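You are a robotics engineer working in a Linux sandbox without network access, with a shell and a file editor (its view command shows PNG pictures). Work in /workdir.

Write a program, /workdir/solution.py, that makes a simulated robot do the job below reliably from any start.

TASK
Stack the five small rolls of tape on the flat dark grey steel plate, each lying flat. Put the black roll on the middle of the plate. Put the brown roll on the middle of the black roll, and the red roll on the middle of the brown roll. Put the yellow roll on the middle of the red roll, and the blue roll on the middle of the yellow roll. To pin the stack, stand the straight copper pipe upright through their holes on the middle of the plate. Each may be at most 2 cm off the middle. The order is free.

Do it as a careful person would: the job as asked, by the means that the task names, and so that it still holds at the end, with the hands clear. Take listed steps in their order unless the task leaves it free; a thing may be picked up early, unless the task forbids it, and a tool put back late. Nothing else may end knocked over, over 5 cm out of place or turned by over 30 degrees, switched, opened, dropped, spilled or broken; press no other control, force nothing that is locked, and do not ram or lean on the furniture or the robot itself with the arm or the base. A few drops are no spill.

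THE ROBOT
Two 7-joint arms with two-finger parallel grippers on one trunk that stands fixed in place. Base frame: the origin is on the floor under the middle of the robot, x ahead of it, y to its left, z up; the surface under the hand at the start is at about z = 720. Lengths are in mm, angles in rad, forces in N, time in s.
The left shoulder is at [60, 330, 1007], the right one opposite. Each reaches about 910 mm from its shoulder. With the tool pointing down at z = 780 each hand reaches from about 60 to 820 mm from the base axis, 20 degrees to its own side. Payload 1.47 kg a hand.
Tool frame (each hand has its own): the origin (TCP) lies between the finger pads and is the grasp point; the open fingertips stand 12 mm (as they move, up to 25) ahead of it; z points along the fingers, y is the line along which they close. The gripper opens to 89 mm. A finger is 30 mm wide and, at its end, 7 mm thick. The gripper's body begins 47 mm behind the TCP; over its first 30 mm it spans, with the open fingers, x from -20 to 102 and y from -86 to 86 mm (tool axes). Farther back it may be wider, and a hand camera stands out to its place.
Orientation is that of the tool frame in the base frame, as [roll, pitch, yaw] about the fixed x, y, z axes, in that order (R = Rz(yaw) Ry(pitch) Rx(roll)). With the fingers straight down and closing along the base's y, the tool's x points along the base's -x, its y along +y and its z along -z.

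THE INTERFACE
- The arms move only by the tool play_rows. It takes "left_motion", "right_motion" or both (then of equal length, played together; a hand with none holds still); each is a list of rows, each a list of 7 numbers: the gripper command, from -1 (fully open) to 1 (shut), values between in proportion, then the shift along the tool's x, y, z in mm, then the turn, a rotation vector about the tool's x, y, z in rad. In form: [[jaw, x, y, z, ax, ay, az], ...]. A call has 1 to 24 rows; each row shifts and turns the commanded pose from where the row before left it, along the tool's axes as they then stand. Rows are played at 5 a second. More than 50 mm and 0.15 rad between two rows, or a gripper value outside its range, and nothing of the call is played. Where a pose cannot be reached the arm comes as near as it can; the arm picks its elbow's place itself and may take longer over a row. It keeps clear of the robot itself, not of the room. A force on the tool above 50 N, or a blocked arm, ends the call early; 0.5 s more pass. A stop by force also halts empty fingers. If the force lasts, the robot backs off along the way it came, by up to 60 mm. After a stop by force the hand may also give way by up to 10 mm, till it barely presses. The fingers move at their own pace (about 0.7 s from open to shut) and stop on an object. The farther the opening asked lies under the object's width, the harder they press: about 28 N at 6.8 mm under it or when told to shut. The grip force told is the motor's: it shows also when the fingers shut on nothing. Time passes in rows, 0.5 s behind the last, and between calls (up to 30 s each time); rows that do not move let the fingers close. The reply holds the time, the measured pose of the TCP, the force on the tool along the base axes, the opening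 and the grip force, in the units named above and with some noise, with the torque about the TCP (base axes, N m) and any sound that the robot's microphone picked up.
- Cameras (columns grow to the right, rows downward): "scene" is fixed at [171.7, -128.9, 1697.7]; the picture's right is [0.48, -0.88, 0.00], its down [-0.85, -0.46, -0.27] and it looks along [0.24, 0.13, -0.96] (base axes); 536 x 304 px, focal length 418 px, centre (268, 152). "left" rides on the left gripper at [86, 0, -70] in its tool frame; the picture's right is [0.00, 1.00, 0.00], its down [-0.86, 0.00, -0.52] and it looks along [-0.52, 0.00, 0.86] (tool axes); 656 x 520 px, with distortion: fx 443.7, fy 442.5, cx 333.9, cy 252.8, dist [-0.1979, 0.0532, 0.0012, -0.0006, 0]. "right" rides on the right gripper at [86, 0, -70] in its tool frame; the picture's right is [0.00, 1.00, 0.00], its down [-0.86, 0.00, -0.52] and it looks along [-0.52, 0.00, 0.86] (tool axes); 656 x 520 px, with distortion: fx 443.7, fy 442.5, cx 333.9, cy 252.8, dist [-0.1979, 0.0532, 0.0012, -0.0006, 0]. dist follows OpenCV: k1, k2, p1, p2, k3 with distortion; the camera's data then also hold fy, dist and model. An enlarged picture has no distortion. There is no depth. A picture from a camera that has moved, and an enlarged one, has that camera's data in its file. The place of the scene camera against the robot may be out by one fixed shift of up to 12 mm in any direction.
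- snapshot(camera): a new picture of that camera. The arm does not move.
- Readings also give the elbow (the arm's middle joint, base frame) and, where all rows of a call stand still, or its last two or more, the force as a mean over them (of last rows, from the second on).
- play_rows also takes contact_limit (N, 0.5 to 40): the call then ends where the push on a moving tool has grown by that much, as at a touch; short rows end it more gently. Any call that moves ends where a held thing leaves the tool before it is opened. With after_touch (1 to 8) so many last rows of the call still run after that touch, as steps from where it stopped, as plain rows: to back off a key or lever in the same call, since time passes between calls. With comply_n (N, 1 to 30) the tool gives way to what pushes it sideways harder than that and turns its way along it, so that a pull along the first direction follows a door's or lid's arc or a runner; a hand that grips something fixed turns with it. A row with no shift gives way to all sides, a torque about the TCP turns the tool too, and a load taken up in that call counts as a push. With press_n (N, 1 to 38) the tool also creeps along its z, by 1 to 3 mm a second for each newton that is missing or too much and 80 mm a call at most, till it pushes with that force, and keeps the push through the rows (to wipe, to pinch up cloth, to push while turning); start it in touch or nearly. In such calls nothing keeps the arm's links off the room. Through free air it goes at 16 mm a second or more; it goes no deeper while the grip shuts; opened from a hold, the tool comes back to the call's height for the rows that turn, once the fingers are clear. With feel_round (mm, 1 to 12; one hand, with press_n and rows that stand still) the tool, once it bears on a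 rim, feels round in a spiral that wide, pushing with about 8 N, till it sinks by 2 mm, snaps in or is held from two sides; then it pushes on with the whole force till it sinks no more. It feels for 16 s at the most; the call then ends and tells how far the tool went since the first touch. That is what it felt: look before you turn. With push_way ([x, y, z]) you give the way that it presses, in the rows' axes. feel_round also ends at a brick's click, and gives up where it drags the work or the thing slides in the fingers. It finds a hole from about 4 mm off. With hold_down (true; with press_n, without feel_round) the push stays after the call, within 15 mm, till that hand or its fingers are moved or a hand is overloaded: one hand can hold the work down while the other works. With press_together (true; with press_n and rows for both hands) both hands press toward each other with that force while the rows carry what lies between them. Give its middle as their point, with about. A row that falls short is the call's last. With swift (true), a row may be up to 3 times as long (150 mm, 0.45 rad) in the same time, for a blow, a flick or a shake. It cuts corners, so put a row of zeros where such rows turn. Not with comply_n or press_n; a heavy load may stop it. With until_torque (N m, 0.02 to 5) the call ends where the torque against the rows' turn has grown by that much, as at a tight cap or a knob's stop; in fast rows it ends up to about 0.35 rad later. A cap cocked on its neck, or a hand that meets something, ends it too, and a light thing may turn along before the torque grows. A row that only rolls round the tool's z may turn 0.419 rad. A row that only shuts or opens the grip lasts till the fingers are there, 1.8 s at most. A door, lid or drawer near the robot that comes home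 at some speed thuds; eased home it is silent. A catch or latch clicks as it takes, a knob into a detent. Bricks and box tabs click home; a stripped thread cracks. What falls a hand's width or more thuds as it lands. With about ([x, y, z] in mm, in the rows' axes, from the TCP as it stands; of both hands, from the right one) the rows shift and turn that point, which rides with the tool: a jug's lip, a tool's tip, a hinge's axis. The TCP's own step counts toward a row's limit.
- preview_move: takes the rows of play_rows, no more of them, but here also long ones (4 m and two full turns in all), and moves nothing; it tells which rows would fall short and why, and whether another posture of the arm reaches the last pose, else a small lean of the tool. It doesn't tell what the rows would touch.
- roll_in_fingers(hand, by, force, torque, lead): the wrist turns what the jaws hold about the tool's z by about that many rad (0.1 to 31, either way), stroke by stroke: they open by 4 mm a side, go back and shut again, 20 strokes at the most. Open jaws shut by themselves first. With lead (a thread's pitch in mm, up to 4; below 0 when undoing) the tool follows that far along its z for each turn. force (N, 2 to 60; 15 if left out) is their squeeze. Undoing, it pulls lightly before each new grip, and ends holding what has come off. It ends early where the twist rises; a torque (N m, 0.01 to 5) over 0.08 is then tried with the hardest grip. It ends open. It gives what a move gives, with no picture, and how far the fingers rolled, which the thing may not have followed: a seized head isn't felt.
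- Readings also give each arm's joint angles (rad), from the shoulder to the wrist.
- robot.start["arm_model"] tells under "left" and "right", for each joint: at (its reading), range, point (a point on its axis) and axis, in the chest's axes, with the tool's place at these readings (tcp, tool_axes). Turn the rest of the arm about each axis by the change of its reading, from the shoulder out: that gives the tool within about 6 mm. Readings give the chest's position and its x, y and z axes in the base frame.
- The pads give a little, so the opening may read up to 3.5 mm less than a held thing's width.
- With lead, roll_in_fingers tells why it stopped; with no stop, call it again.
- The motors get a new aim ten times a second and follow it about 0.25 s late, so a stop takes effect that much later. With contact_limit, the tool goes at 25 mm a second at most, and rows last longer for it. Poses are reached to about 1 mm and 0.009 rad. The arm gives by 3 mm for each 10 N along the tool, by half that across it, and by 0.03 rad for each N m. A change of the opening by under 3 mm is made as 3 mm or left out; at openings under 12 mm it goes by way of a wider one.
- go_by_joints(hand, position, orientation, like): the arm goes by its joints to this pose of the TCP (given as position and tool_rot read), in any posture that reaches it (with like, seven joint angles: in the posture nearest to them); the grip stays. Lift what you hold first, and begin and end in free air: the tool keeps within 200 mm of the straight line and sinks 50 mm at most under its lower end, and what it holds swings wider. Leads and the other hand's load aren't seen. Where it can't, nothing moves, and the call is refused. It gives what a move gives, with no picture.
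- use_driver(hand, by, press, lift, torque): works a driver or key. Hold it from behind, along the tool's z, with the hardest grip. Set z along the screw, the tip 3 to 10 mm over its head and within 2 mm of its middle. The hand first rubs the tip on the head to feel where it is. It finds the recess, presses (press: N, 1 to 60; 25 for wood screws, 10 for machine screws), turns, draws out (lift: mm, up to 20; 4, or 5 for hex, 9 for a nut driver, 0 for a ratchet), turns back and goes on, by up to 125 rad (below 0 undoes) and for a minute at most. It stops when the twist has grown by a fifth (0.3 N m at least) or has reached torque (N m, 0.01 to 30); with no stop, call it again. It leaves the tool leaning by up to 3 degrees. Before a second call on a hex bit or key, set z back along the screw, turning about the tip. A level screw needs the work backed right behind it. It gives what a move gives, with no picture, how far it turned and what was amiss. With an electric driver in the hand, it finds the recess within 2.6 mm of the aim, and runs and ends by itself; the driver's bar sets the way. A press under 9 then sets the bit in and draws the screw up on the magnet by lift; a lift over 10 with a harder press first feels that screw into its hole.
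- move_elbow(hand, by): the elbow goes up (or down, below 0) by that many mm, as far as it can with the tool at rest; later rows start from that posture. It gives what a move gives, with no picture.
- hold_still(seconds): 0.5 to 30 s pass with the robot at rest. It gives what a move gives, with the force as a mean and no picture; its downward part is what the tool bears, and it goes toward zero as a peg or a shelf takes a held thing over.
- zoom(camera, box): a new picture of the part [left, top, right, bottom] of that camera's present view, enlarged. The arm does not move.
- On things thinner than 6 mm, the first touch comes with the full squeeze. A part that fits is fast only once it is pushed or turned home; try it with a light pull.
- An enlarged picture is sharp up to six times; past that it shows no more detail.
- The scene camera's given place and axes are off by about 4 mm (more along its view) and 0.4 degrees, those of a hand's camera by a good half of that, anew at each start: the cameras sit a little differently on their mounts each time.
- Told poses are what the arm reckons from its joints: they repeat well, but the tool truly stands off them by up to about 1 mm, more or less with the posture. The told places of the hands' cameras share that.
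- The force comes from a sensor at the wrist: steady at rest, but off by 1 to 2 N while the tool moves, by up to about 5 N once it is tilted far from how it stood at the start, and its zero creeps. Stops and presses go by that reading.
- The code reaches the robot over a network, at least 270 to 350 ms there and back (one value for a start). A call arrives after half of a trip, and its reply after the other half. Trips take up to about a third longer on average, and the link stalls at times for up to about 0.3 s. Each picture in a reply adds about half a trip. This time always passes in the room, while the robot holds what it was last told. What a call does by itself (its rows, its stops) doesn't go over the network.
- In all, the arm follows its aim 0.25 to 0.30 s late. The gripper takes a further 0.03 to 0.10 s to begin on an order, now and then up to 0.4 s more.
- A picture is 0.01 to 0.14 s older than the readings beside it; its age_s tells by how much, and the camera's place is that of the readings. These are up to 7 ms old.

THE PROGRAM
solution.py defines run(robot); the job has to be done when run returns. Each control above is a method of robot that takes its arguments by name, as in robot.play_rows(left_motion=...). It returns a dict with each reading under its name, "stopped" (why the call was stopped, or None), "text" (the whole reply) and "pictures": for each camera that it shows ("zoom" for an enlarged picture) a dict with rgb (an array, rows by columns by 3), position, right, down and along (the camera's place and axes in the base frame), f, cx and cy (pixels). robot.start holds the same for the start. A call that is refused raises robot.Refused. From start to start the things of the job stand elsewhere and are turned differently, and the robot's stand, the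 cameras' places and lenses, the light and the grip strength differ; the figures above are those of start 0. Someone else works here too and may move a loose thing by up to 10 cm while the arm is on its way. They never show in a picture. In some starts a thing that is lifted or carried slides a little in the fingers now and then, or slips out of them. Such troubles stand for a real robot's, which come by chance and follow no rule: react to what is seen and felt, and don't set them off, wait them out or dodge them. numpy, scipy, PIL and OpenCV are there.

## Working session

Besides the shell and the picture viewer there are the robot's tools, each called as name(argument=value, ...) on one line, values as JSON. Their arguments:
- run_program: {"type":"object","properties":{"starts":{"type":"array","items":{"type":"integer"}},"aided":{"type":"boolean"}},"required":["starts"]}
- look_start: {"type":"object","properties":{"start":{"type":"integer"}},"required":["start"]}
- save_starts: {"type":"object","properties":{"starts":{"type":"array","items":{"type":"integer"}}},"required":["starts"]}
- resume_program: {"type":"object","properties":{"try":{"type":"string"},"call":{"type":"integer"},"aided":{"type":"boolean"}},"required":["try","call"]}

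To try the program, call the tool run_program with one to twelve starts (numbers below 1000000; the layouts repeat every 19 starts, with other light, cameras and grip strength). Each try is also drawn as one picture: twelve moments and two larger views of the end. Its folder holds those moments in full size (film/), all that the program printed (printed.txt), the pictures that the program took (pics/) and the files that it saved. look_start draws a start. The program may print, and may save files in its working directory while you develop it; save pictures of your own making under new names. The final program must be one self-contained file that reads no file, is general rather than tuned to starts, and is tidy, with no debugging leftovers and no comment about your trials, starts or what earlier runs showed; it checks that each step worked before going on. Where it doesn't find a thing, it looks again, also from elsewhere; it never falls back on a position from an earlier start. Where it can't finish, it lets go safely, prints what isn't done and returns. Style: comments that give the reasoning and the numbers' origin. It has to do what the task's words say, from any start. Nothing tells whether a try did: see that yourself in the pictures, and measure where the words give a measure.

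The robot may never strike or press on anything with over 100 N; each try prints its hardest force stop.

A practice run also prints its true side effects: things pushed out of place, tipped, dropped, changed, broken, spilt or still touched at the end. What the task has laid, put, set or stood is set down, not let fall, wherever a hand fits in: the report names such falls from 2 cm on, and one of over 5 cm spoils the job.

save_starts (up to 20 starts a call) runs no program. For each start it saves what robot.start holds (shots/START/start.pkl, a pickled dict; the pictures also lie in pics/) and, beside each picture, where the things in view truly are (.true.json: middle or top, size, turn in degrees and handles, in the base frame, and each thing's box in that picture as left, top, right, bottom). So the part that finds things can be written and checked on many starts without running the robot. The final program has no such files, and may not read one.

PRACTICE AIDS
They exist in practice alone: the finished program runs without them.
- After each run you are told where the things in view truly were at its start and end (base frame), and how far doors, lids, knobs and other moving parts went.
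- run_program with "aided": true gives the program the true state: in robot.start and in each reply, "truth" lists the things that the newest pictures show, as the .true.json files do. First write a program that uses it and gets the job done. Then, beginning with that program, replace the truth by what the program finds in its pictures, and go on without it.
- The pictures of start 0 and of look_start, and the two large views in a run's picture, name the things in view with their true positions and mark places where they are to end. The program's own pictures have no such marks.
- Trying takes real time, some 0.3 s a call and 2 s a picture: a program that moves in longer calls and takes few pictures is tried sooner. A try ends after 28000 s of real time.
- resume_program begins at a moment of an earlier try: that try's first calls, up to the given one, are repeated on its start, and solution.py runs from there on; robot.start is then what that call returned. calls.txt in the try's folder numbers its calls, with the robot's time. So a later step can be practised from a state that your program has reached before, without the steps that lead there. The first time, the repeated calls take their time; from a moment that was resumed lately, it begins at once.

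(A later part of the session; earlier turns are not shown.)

View /workdir/pics/m0.png

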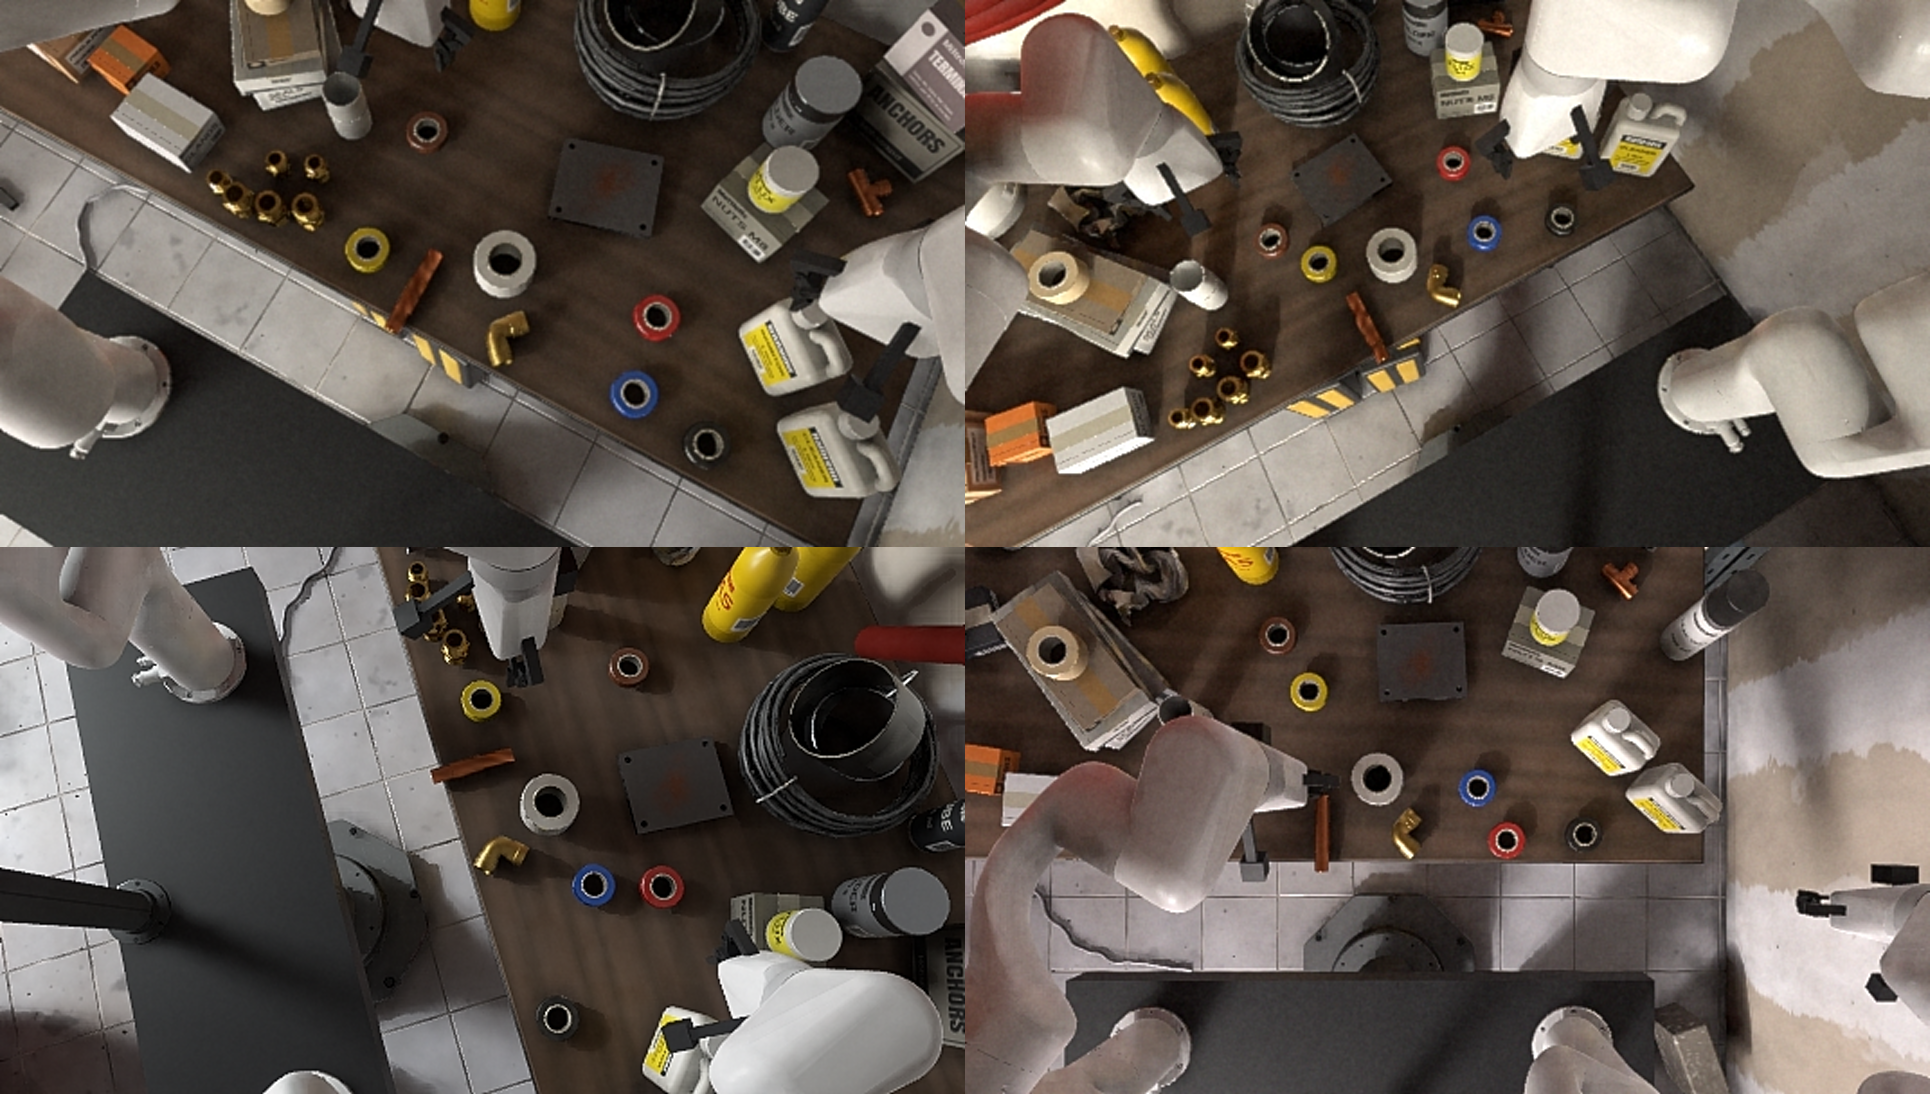

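View /workdir/pics/m1.png

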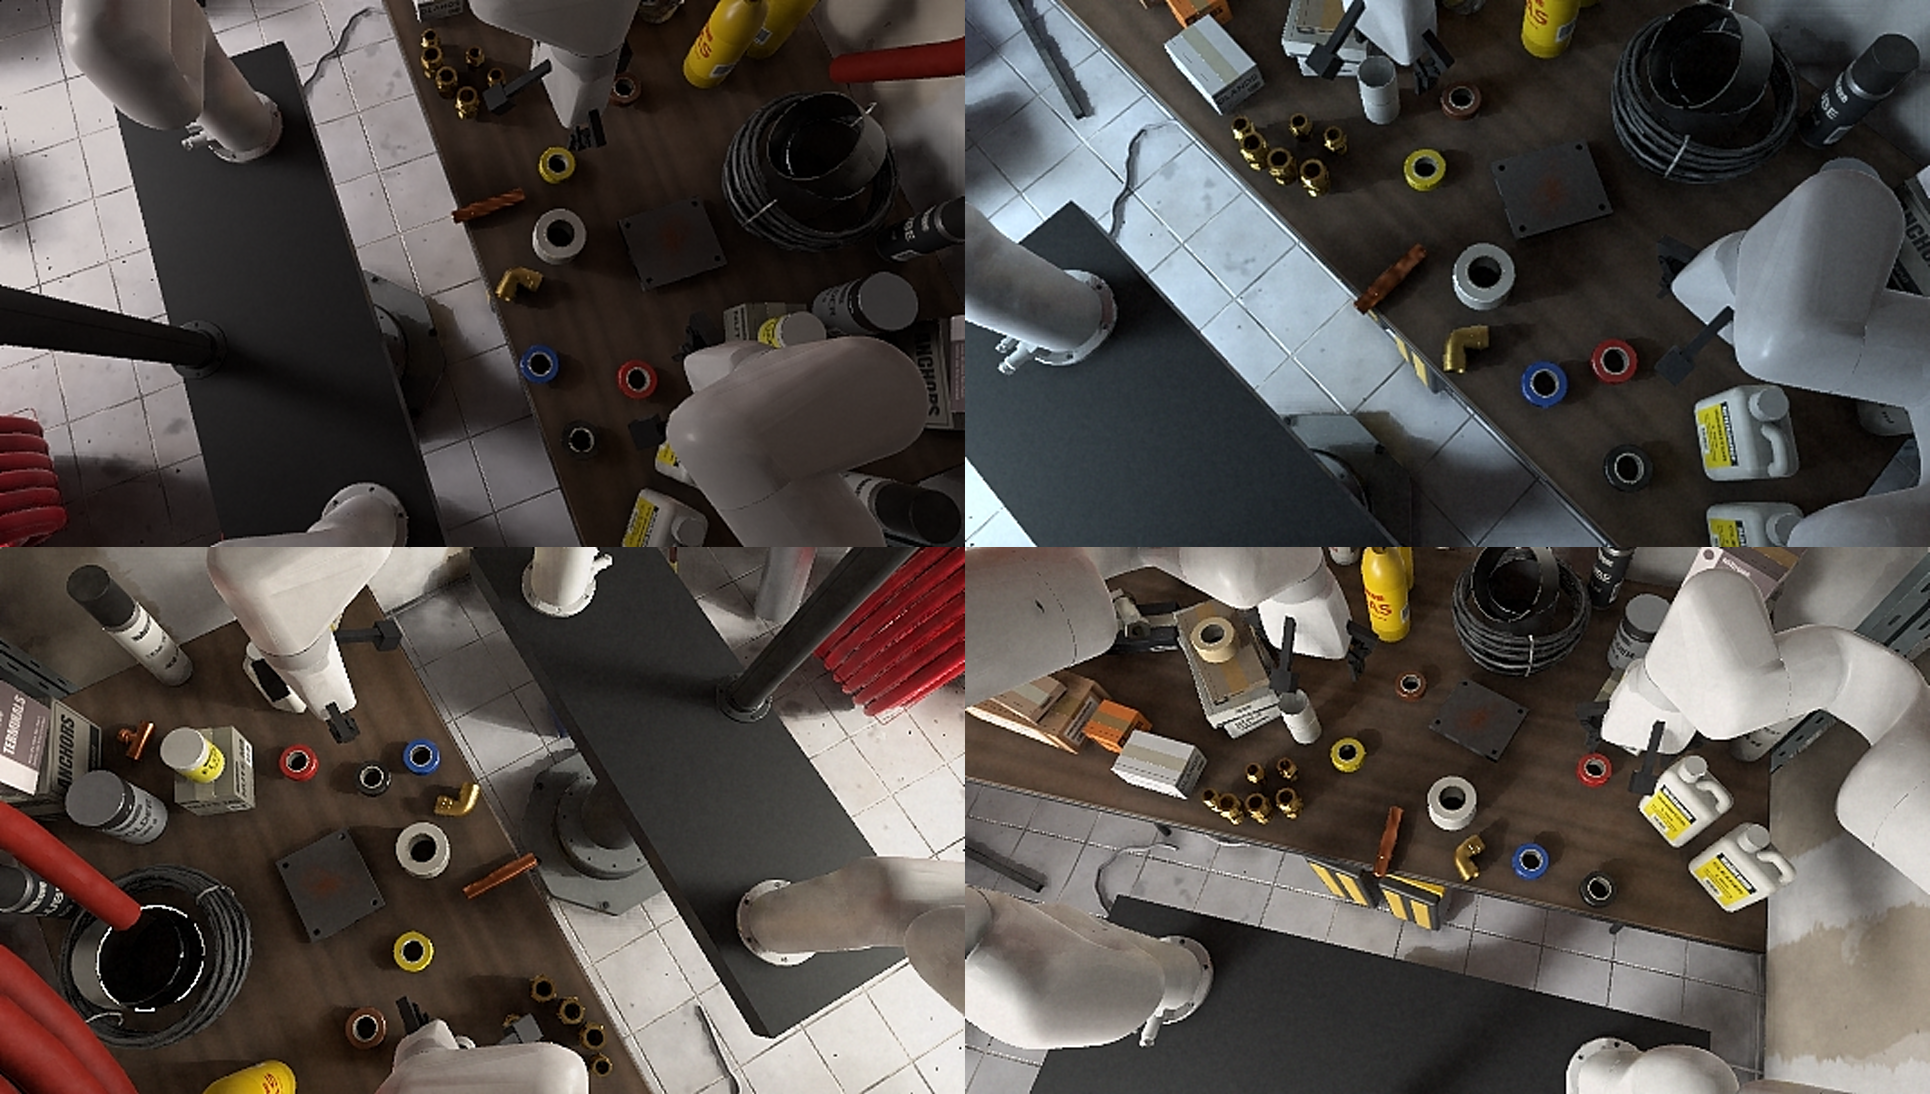

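View /workdir/pics/m2.png

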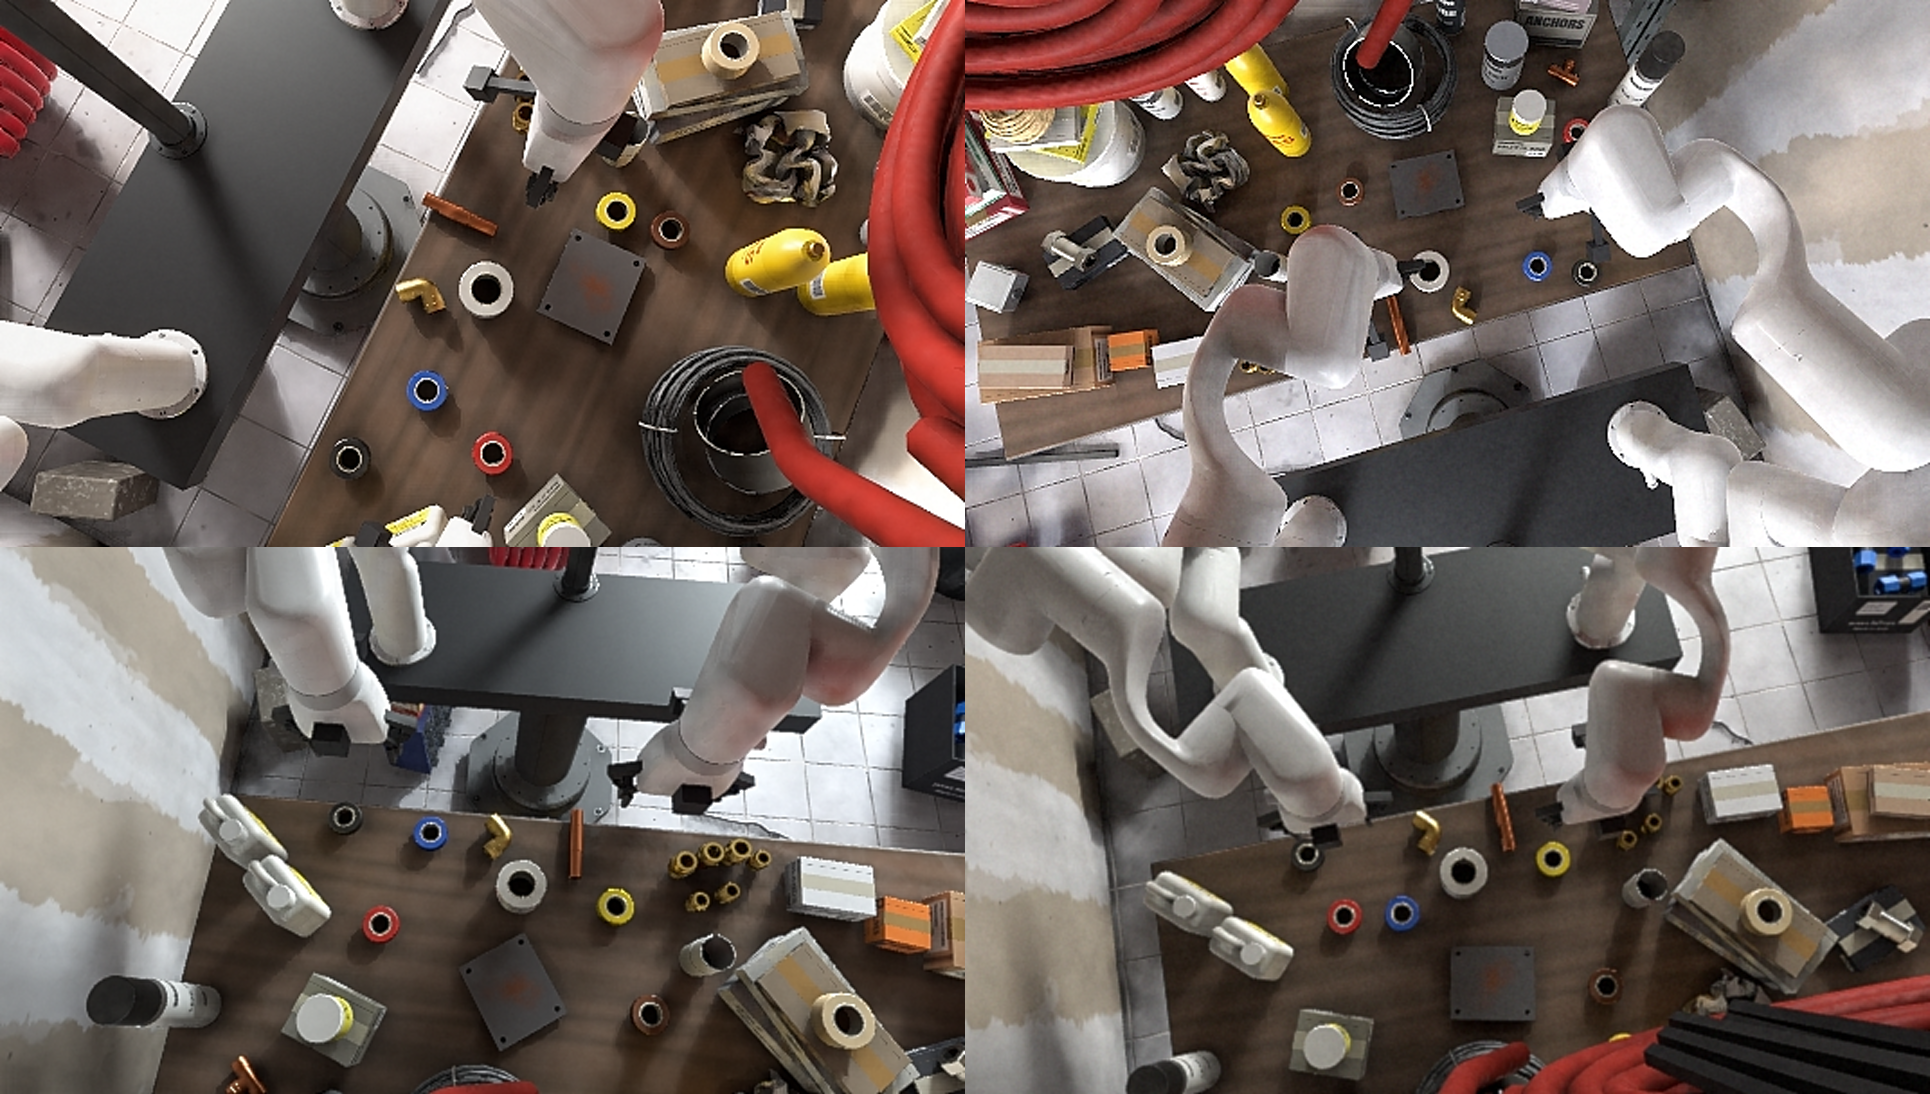

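```bash
cd /workdir; python3 - <<'E'
import json,pickle,collections
d=pickle.load(open('shots/0/start.pkl','rb'))
print({k:(v if k!='rgb' else v.shape) for k,v in d['pictures']['left'].items()})
T=collections.defaultdict(list)
for s in range(19):
    for t in json.load(open(f'shots/{s}/pics/000_scene.true.json'))['things']:
        T[t['name']].append((s,*[int(v) for v in t['centre'][:2]]))
        T[t['name']+'_size']=[t['size'],t['foot_top_z']]
for k,v in T.items():
    if 'insul' in k or 'plate' in k: continue
    print(k,v)
E
```

```text
{'position': array([ 476.9,  180.5, 1008.4]), 'right': array([ 8.0e-04,  1.0e+00, -1.6e-03]), 'down': array([8.562e-01, 1.000e-04, 5.166e-01]), 'along': array([ 0.5166, -0.0018, -0.8562]), 'f': 443.7, 'cx': 333.9, 'cy': 252.8, 'fy': 442.5, 'dist': array([-0.1979,  0.0532,  0.0012, -0.0006,  0.    ]), 'model': 'radial', 'age_s': 0.046, 'rgb': (520, 656, 3)}
copper joint [(0, 343, 70), (1, 393, 70), (2, 393, 70), (3, 393, 70), (4, 393, 70), (5, 393, 70), (6, 393, 70), (7, 343, 70), (8, 343, 70), (9, 393, 70), (10, 443, 20), (11, 393, 70), (12, 343, 70), (13, 393, 70), (14, 343, 70), (15, 443, 70), (16, 443, 70), (17, 443, 70), (18, 393, 70)]
copper joint_size [[22.0, 22.0, 120.0], [720.0, 742.0]]
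large waste socket [(0, 520, 270), (1, 570, 270), (3, 570, 270), (4, 570, 270), (5, 570, 270), (6, 570, 270), (7, 520, 270), (8, 520, 270), (9, 570, 270), (10, 620, 220), (11, 570, 270), (12, 520, 270), (13, 570, 270), (14, 520, 270), (15, 620, 270), (16, 620, 270), (17, 620, 270), (18, 570, 270)]
large waste socket_size [[52.0, 52.0, 95.0], [720.0, 815.0]]
additive bottle [(0, 489, -381), (0, 399, -471), (2, 539, -381), (2, 449, -471), (3, 449, -471), (4, 539, -381), (4, 449, -471), (5, 539, -381), (6, 539, -381), (7, 489, -381), (7, 399, -471), (8, 489, -381), (8, 399, -471), (9, 539, -381), (9, 449, -471), (10, 589, -431), (10, 499, -521), (11, 539, -381), (12, 489, -381), (13, 539, -381), (13, 449, -471), (14, 489, -381), (15, 589, -381), (15, 499, -471), (16, 589, -381), (16, 499, -471), (18, 539, -381), (18, 449, -471)]
additive bottle_size [[102.0, 62.0, 171.0], [720.0, 891.0]]
gas cartridge [(0, 780, 180), (1, 830, 180), (12, 780, 180), (14, 780, 180)]
gas cartridge_size [[74.0, 74.0, 204.0], [720.0, 924.0]]
medium brass nipple [(0, 430, 270), (1, 480, 270), (1, 460, 320), (3, 480, 270), (3, 460, 320), (4, 480, 270), (5, 480, 270), (5, 460, 320), (6, 480, 270), (6, 460, 320), (7, 430, 270), (7, 410, 320), (9, 480, 270), (10, 530, 220), (10, 510, 270), (11, 480, 270), (11, 460, 320), (11, 400, 375), (12, 430, 270), (12, 410, 320), (13, 480, 270), (15, 530, 270), (16, 530, 270), (17, 530, 270), (17, 510, 320), (17, 450, 375), (18, 480, 270)]
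medium brass nipple_size [[27.0, 27.0, 40.0], [720.0, 760.0]]
paper tape [(0, 600, 430), (1, 650, 430), (5, 650, 430), (6, 650, 430), (14, 600, 430), (17, 700, 430)]
paper tape_size [[72.0, 72.0, 30.0], [816.0, 846.0]]
large brass nipple [(0, 370, 245), (1, 420, 245), (1, 400, 290), (2, 420, 245), (3, 420, 245), (3, 400, 290), (3, 390, 335), (4, 420, 245), (4, 400, 290), (5, 420, 245), (5, 400, 290), (6, 420, 245), (7, 370, 245), (7, 350, 290), (9, 420, 245), (10, 470, 195), (10, 450, 240), (10, 440, 285), (11, 420, 245), (11, 400, 290), (11, 390, 335), (12, 370, 245), (13, 420, 245), (15, 470, 245), (15, 450, 290), (16, 470, 245), (16, 450, 290), (17, 470, 245), (17, 450, 290), (17, 440, 335), (18, 420, 245)]
large brass nipple_size [[35.0, 35.0, 50.0], [720.0, 770.0]]
small carton [(0, 600, 427), (1, 650, 427), (1, 650, 430), (2, 710, -283), (5, 710, -283), (6, 650, 427), (6, 650, 430), (7, 660, -283), (8, 660, -283), (9, 710, -283), (12, 600, 427), (12, 600, 430), (13, 710, -283), (14, 660, -283), (14, 600, 427), (14, 600, 430), (17, 700, 427), (18, 710, -283)]
small carton_size [[110.0, 90.0, 80.0], [720.0, 800.0]]
flux tin [(0, 660, -280), (2, 710, -280), (4, 710, -280), (5, 710, -280), (6, 710, -280), (7, 660, -280), (8, 660, -280), (9, 710, -280), (13, 710, -280), (14, 660, -280), (15, 760, -280), (16, 760, -280), (18, 710, -280)]
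flux tin_size [[61.0, 61.0, 70.0], [800.0, 870.0]]
spray can [(2, 710, -505), (8, 660, -505), (13, 710, -505), (14, 660, -505), (18, 710, -505)]
spray can_size [[60.0, 60.0, 240.0], [720.0, 960.0]]
solder tin [(2, 850, -280), (8, 800, -280)]
solder tin_size [[82.0, 82.0, 130.0], [720.0, 850.0]]
copper tee [(2, 812, -412), (8, 762, -412)]
copper tee_size [[64.0, 43.0, 24.0], [720.0, 744.0]]
duct tape [(2, 480, -20), (3, 480, -20), (4, 480, -20), (8, 430, -20), (9, 480, -20), (10, 530, -70), (11, 480, -20), (12, 430, -20), (13, 480, -20), (15, 530, -20), (16, 530, -20), (18, 480, -20)]
duct tape_size [[80.0, 80.0, 45.0], [720.0, 765.0]]
brass elbow [(3, 395, -70), (4, 395, -70), (9, 395, -70), (15, 445, -70), (16, 445, -70)]
brass elbow_size [[57.0, 57.0, 30.0], [720.0, 750.0]]
```

View /workdir/pics/m3.png

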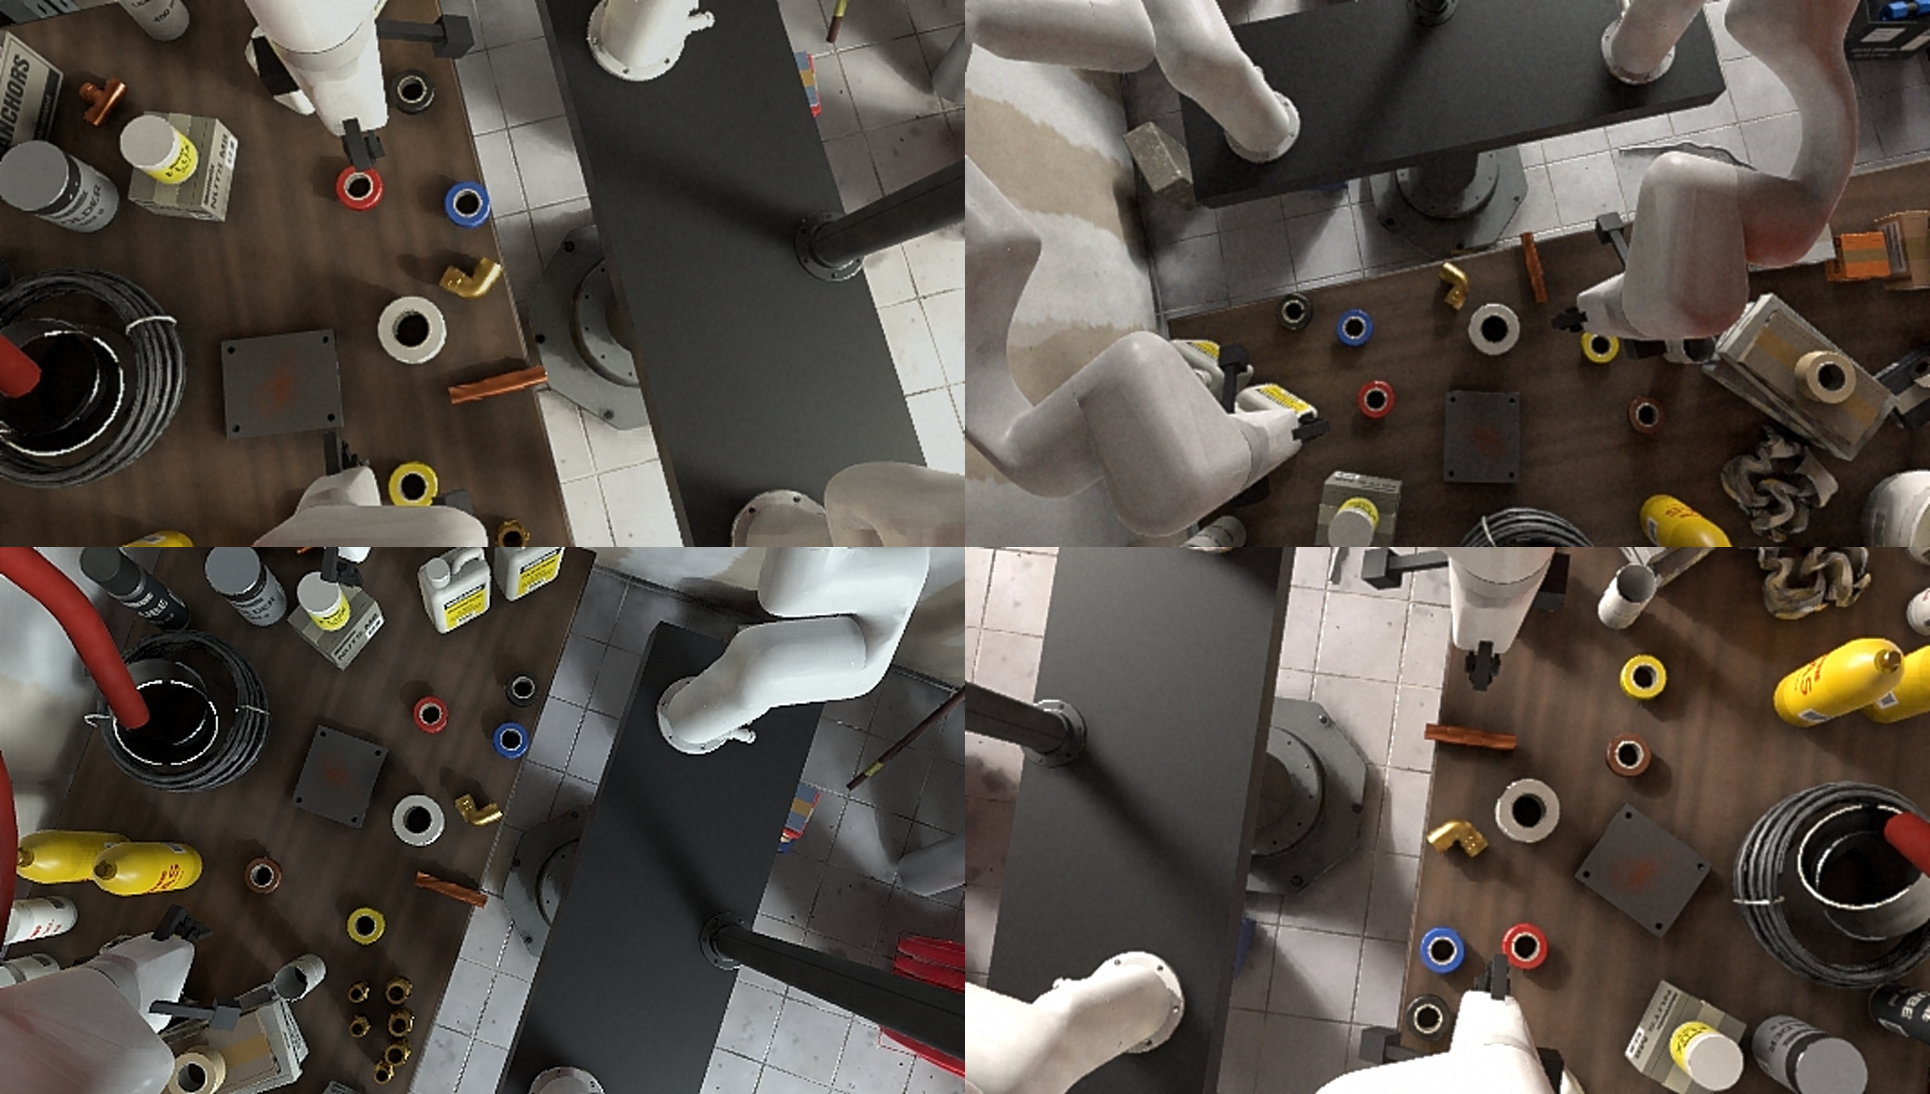

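View /workdir/pics/m4.png

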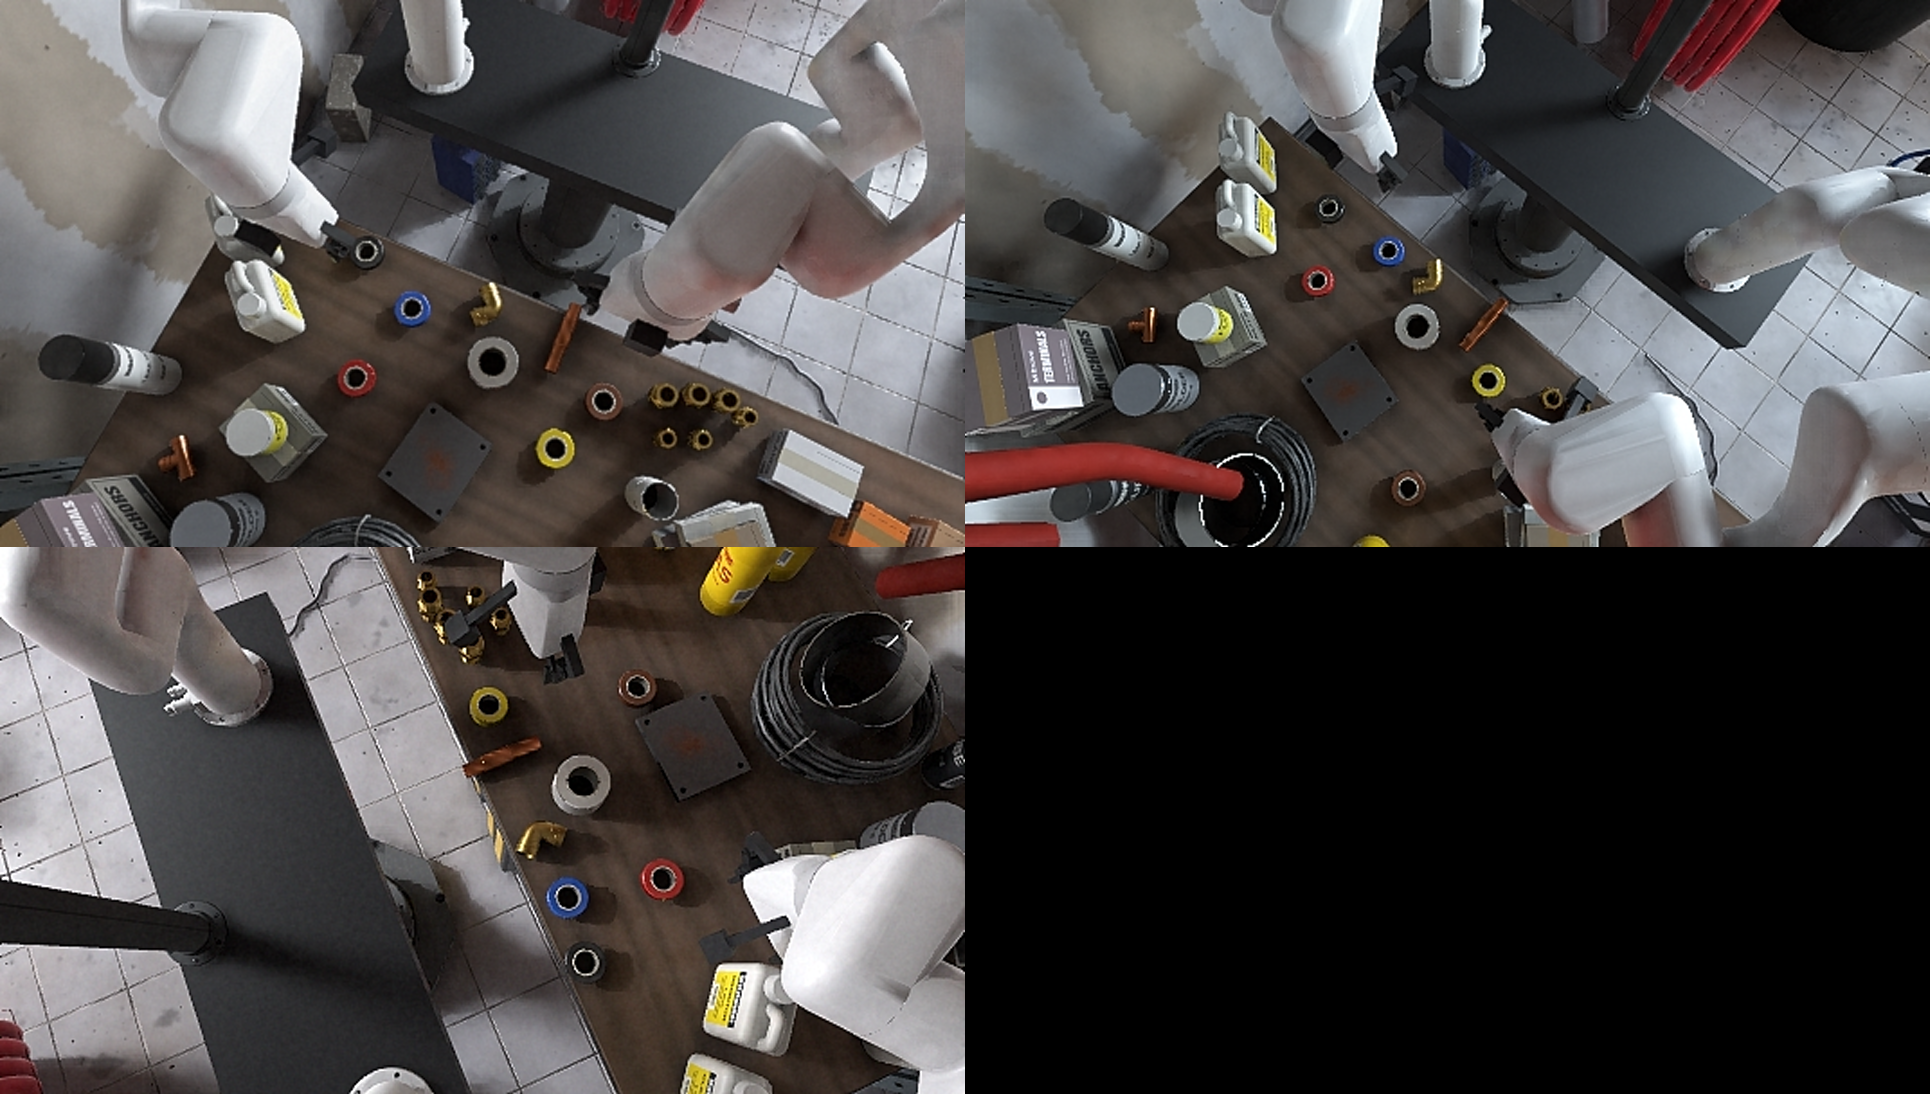

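```bash
cd /workdir; cat > base.py <<'E'
import numpy as np, cv2, pickle, time
from scipy.spatial.transform import Rotation as Rot
def unit(v): v=np.asarray(v,float); return v/np.linalg.norm(v)
def tool(az, lean):
    "tool axes: camera side (x) toward azimuth az; lean>0 tips the fingers toward the camera side"
    c,s=np.cos(az),np.sin(az)
    x0=np.array([c,s,0.]); z0=np.array([0,0,-1.])
    z=z0*np.cos(lean)+x0*np.sin(lean); x=x0*np.cos(lean)-z0*np.sin(lean)
    return np.column_stack([x,np.cross(z,x),z])
class B:
    def __init__(s,robot):
        s.r=robot; s.last=robot.start; s.jaw={'left':-1.,'right':-1.}; s.log=[]
    def pose(s,h):
        return np.array(s.last[h+'_position']),Rot.from_euler('xyz',s.last[h+'_tool_rot']).as_matrix()
    def rows(s,h,p,R,step=40,turn=0.13,start=None):
        p0,R0=start or s.pose(h); rv=Rot.from_matrix(R0.T@R).as_rotvec()
        n=int(max(1,np.ceil(np.linalg.norm(p-p0)/step),np.ceil(np.linalg.norm(rv)/turn)))
        out=[]
        for i in range(n):
            Ri=R0@Rot.from_rotvec(rv*i/n).as_matrix()
            out.append([s.jaw[h],*map(float,Ri.T@(p-p0)/n),*map(float,rv/n)])
        return out
    def call(s,name,tag='',**k):
        t=time.time(); r=getattr(s.r,name)(**k)
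        if 'left_position' in r: s.last=r
        s.log.append((name,tag,r))
        print(name,tag,'t',r.get('t'),'stop',r.get('stopped'),list((r.get('pictures') or {}).keys()),round(time.time()-t,1))
        return r
    def move(s,h,p,R,tag='',step=40,**k):
        p=np.array(p,float); rows=s.rows(h,p,R,step)
        for i in range(0,len(rows),24):
            r=s.call('play_rows',tag,**{h+'_motion':rows[i:i+24]},**k)
        q,Q=s.pose(h); print('   err',np.round(q-p,1),np.round(Rot.from_matrix(Q.T@R).as_rotvec(),3),r[h+'_joint angles'],r[h+'_contact_force'])
        return r
    def joints(s,h,p,R,tag='',**k):
        r=s.call('go_by_joints',tag,hand=h,position=[float(v) for v in p],orientation=[float(v) for v in Rot.from_matrix(R).as_euler('xyz')],**k)
        q,Q=s.pose(h); print('   err',np.round(q-p,1),np.round(Rot.from_matrix(Q.T@R).as_rotvec(),3),r[h+'_joint angles'],r[h+'_contact_force'])
        return r
    def grip(s,h,j,tag=''):
        s.jaw[h]=j; r=s.call('play_rows',tag,**{h+'_motion':[[j,0,0,0,0,0,0]]})
        print('   width',r[h+'_gripper_width'],r[h+'_grip_force']); return r
    def snap(s,c,tag=''): return s.call('snapshot',tag,camera=c)
    def save(s): pickle.dump(s.log,open('log.pkl','wb'))
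E
cat base.py > solution.py; cat >> solution.py <<'E'
def run(robot):
    b=B(robot); D=np.radians
    try:
        print([m for m in dir(robot) if not m.startswith('_')])
        p,R=b.pose('left')
        r=b.move('left',[450,330,1080],R); print(r['text'])
        r=b.call('preview_move',left_motion=[[-1,0,0,0,0,0,1.0],[-1,0,0,0,0,0,-2.0],[-1,-600,0,0,0,0,0]]); print({k:v for k,v in r.items() if k!='pictures'})
        r=b.joints('left',[430,230,1050],tool(D(-30),D(0))); print(r['text'])
        r=b.joints('right',[450,-100,1020],tool(D(0),D(0)))
        # left camera looks sideways at the right hand
        r=b.joints('left',[450,150,1080],tool(D(90),D(-45)))
        r=b.snap('left','A'); print(r['text']); 
        b.move('right',[450,-100,1020],tool(D(45),0))
        b.move('right',[450,-100,1020],tool(D(90),0))
        b.snap('left','B')
        b.grip('right',-0.6); b.snap('left','C')
        b.grip('right',-0.3); b.snap('left','D')
        b.grip('right',0.5); b.snap('left','E')
        b.grip('right',1); b.snap('left','F')
        r=b.call('zoom','Z',camera='scene',box=[200,50,400,200]); print({k:v for k,v in r['pictures']['zoom'].items() if k!='rgb'},r['pictures']['zoom']['rgb'].shape)
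    finally: b.save()
E
```

```text
(no output)
```

run_program(starts=[0], aided=true)

```text
start 0: the program ran to its end; ended at 29 s after 18 calls; force stops 0; side effects: none; picture: runs/002_start0/film.png
truly, at the start (base frame, mm): insulating tape middle [345.0, -350.0, 729.0], turned -143.0 degrees; steel wall plate middle [598.0, -90.0, 726.0], turned -74.0 degrees; insulating tape middle [553.0, 167.0, 729.0], turned -8.0 degrees; insulating tape middle [463.0, -227.0, 729.0], turned 51.0 degrees; insulating tape middle [365.0, 152.0, 729.0], turned 51.0 degrees; insulating tape middle [359.0, -244.0, 729.0], turned 145.0 degrees; copper joint middle [343.0, 70.0, 731.0], turned -90.0 degrees; large waste socket middle [520.0, 270.0, 768.0], turned -152.0 degrees; additive bottle middle [489.0, -381.0, 805.0], turned -132.0 degrees; gas cartridge middle [780.0, 180.0, 822.0], turned -120.0 degrees; medium brass nipple middle [430.0, 270.0, 740.0], turned 10.0 degrees; additive bottle middle [399.0, -471.0, 805.0], turned -132.0 degrees; paper tape middle [600.0, 430.0, 831.0], turned -152.0 degrees; large brass nipple middle [370.0, 245.0, 745.0], turned -30.0 degrees; small carton middle [600.0, 427.0, 808.0], turned -140.0 degrees; flux tin middle [660.0, -280.0, 835.0], turned -130.0 degrees
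truly, at the end (base frame, mm): insulating tape middle [345.0, -350.0, 729.0], turned -143.0 degrees; steel wall plate middle [598.0, -90.0, 726.0], turned -74.0 degrees; insulating tape middle [553.0, 167.0, 729.0], turned -8.0 degrees; insulating tape middle [463.0, -227.0, 729.0], turned 51.0 degrees; insulating tape middle [365.0, 152.0, 729.0], turned 51.0 degrees; insulating tape middle [359.0, -244.0, 729.0], turned 145.0 degrees; copper joint middle [343.0, 70.0, 731.0], turned -90.0 degrees; duct tape middle [430.0, -20.0, 743.0], turned -125.0 degrees; brass elbow middle [345.0, -70.0, 735.0], turned -134.0 degrees; flux tin middle [660.0, -280.0, 835.0], turned -130.0 degrees; large waste socket middle [520.0, 270.0, 768.0], turned -152.0 degrees; large brass nipple middle [370.0, 245.0, 745.0], turned -30.0 degrees; medium brass nipple middle [430.0, 270.0, 740.0], turned 10.0 degrees; additive bottle middle [489.0, -381.0, 805.0], turned -132.0 degrees; large brass nipple middle [350.0, 290.0, 745.0], turned -50.0 degrees; small carton middle [660.0, -283.0, 760.0], turned -110.0 degrees
', 'centre': [660.0, -283.0, 760.0], 'size': [110.0, 90.0, 80.0], 'yaw': -110.0, 'tilt': 0, 'foot_top_z': [720.0, 800.0]}, {'name': 'medium brass nipple', 'centre': [410.0, 320.0, 740.0], 'size': [27.0, 27.0, 40.0], 'yaw': -10.0, 'tilt': 0, 'foot_top_z': [720.0, 760.0]}]}
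go_by_joints  t 7.5 stop None [] 10.5
   err [ 0.1 -0.2  0.1] [-0.001 -0.    -0.003] [-0.984, -0.661, 0.932, 2.098, 0.518, 1.491, -0.74] [0.0, 0.1, 0.0]
t: 7.5
left_position: [430.1, 229.8, 1050.1]
left_tool_rot: [-3.141, 0.0, -0.527]
left_contact_force: [0.0, 0.1, 0.0]
left_wrist_torque: [-0.02, 0.0, 0.0]
left_gripper_width: 88.9
left_grip_force: 0.0
left_joint angles: [-0.984, -0.661, 0.932, 2.098, 0.518, 1.491, -0.74]
left_elbow: [9.0, 177.0, 1257.0]
right_position: [457.8, -356.1, 1018.7]
right_tool_rot: [-3.141, 0.0, 3.141]
right_contact_force: [0.6, -0.1, -0.2]
right_wrist_torque: [0.02, 0.08, 0.0]
right_gripper_width: 88.9
right_grip_force: 0.1
right_joint angles: [1.19, -0.595, -1.009, 2.14, -0.504, 1.375, -2.765]
right_elbow: [49.0, -477.0, 1264.9]
chest position: [-0.2, 0.0, 1007.0]
chest axes: [[1.0, 0.0, 0.0], [0.0, 1.0, 0.0], [0.0, 0.0, 1.0]]
go_by_joints  t 12.2 stop None [] 11.6
   err [ 0.   0.3 -0.2] [-0.     0.002  0.001] [0.408, -0.084, 0.119, 1.981, 0.012, 1.244, 0.522] [0.6, 0.1, 0.0]
go_by_joints  t 15.6 stop None [] 8.3
   err [-0.2  0.2 -0.7] [-0.     0.004  0.004] [-0.243, -0.298, 0.25, 2.183, 0.887, 1.365, 1.325] [-0.8, -0.3, 0.6]
snapshot A t None stop None ['left'] 2.3
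taken
play_rows  t 18.3 stop None [] 5.6
   err [ 0.4 -0.3  0.2] [ 0.    -0.     0.002] [0.431, -0.084, 0.096, 1.981, 0.009, 1.244, -0.264] [0.3, -0.2, -0.1]
play_rows  t 20.6 stop None [] 5.5
   err [-0.8  0.  -0.1] [-0.    -0.    -0.004] [0.454, -0.087, 0.077, 1.984, 0.007, 1.244, -1.038] [0.2, -0.2, 0.0]
snapshot B t None stop None ['left'] 2.0
play_rows  t 22.3 stop None [] 3.3
   width 70.9 0.1
snapshot C t None stop None ['left'] 1.7
play_rows  t 24.1 stop None [] 2.5
   width 58.0 0.1
snapshot D t None stop None ['left'] 1.8
play_rows  t 26.1 stop None [] 3.5
   width 22.0 0.1
snapshot E t None stop None ['left'] 1.8
play_rows  t 28.1 stop None [] 3.8
   width 0.0 22.6
snapshot F t None stop None ['left'] 1.7
zoom Z t None stop None ['zoom'] 1.7
{'position': array([ 171.7, -128.9, 1697.7]), 'right': array([ 0.4765, -0.8792,  0.    ]), 'down': array([-0.8461, -0.4585, -0.2719]), 'along': array([ 0.239 ,  0.1296, -0.9623]), 'f': 846.4, 'cx': 203.1, 'cy': 206.7, 'age_s': 0.039} (304, 536, 3)
```

```bash
cd /workdir; ls runs/002_start0 runs/002_start0/pics; cut -c1-700 runs/002_start0/printed.txt | grep -v -E "^(left_|right_|chest)" | head -12; python3 - <<'E'
import cv2,numpy as np,pickle
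L=pickle.load(open('runs/002_start0/log.pkl','rb'))
ims=[r['pictures']['left']['rgb'][:,:,::-1] for n,t,r in L if n=='snapshot']
cv2.imwrite('pics/a.png',np.vstack([np.hstack(ims[:3]),np.hstack(ims[3:6])]))
print([ (k) for k in L[0][2]]); print([k for k in L[5][2]])
E
```

```text
runs/002_start0:
calls.txt
film
film.png
log.pkl
pics
printed.txt
solution.py

runs/002_start0/pics:
000_left.json
000_left.png
000_right.json
000_right.png
000_scene.json
000_scene.png
008_left.json
008_left.png
012_left.json
012_left.png
014_left.json
014_left.png
016_left.json
016_left.png
019_left.json
019_left.png
021_left.json
021_left.png
022_zoom.json
022_zoom.png
['Refused', 'start']
play_rows  t 2.8 stop None [] 5.5
   err [ 0.6 -1.3 -0.3] [0. 0. 0.] [0.337, -0.312, -0.279, 2.023, -0.086, 1.419, -3.06] [0.1, 0.3, -0.1]
t: 2.8
left joints allow a turn about the tool's z of: [0.0, -6.283]
preview_move  t None stop None [] 1.1
{'stopped': None, 'text': 'left hand would fall short: row 3 (row 3: the arm is stretched; short by 261.0 mm and 0.0 rad; no clear posture reaches the last pose from here)', 'left hand would fall short': 'row 3 (row 3: the arm is stretched; short by 261.0 mm and 0.0 rad; no clear posture reaches the last pose from here)', 'truth': [{'name': 'insulating tape', 'centre': [345.0, -350.0, 729.0], 'size': [58.0, 58.0, 18.0], 'yaw': -143.0, 'tilt': 0, 'foot_top_z': [720.0, 738.0]}, {'name': 'steel wall plate', 'centre': [598.0, -90.0, 726.0], 'size': [140.0, 120.0, 12.0], 'yaw': -74.0, 'tilt': 0, 'foot_top_z': [720.0, 732.0]}, {'name': 'insulating tape', 'centre': [553.0, 167.0, 729.0], 'size': [5
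go_by_joints  t 7.5 stop None [] 10.5
   err [ 0.1 -0.2  0.1] [-0.001 -0.    -0.003] [-0.984, -0.661, 0.932, 2.098, 0.518, 1.491, -0.74] [0.0, 0.1, 0.0]
t: 7.5
go_by_joints  t 12.2 stop None [] 11.6
   err [ 0.   0.3 -0.2] [-0.     0.002  0.001] [0.408, -0.084, 0.119, 1.981, 0.012, 1.244, 0.522] [0.6, 0.1, 0.0]
['stopped', 'text', 't', 'left_position', 'left_tool_rot', 'left_contact_force', 'left_wrist_torque', 'left_gripper_width', 'left_grip_force', 'left_joint angles', 'left_elbow', 'right_position', 'right_tool_rot', 'right_contact_force', 'right_wrist_torque', 'right_gripper_width', 'right_grip_force', 'right_joint angles', 'right_elbow', "left joints allow a turn about the tool's z of", 'chest position', 'chest axes', 'truth', 'pictures']
['stopped', 'text', 'taken', 'truth', 'pictures']
```

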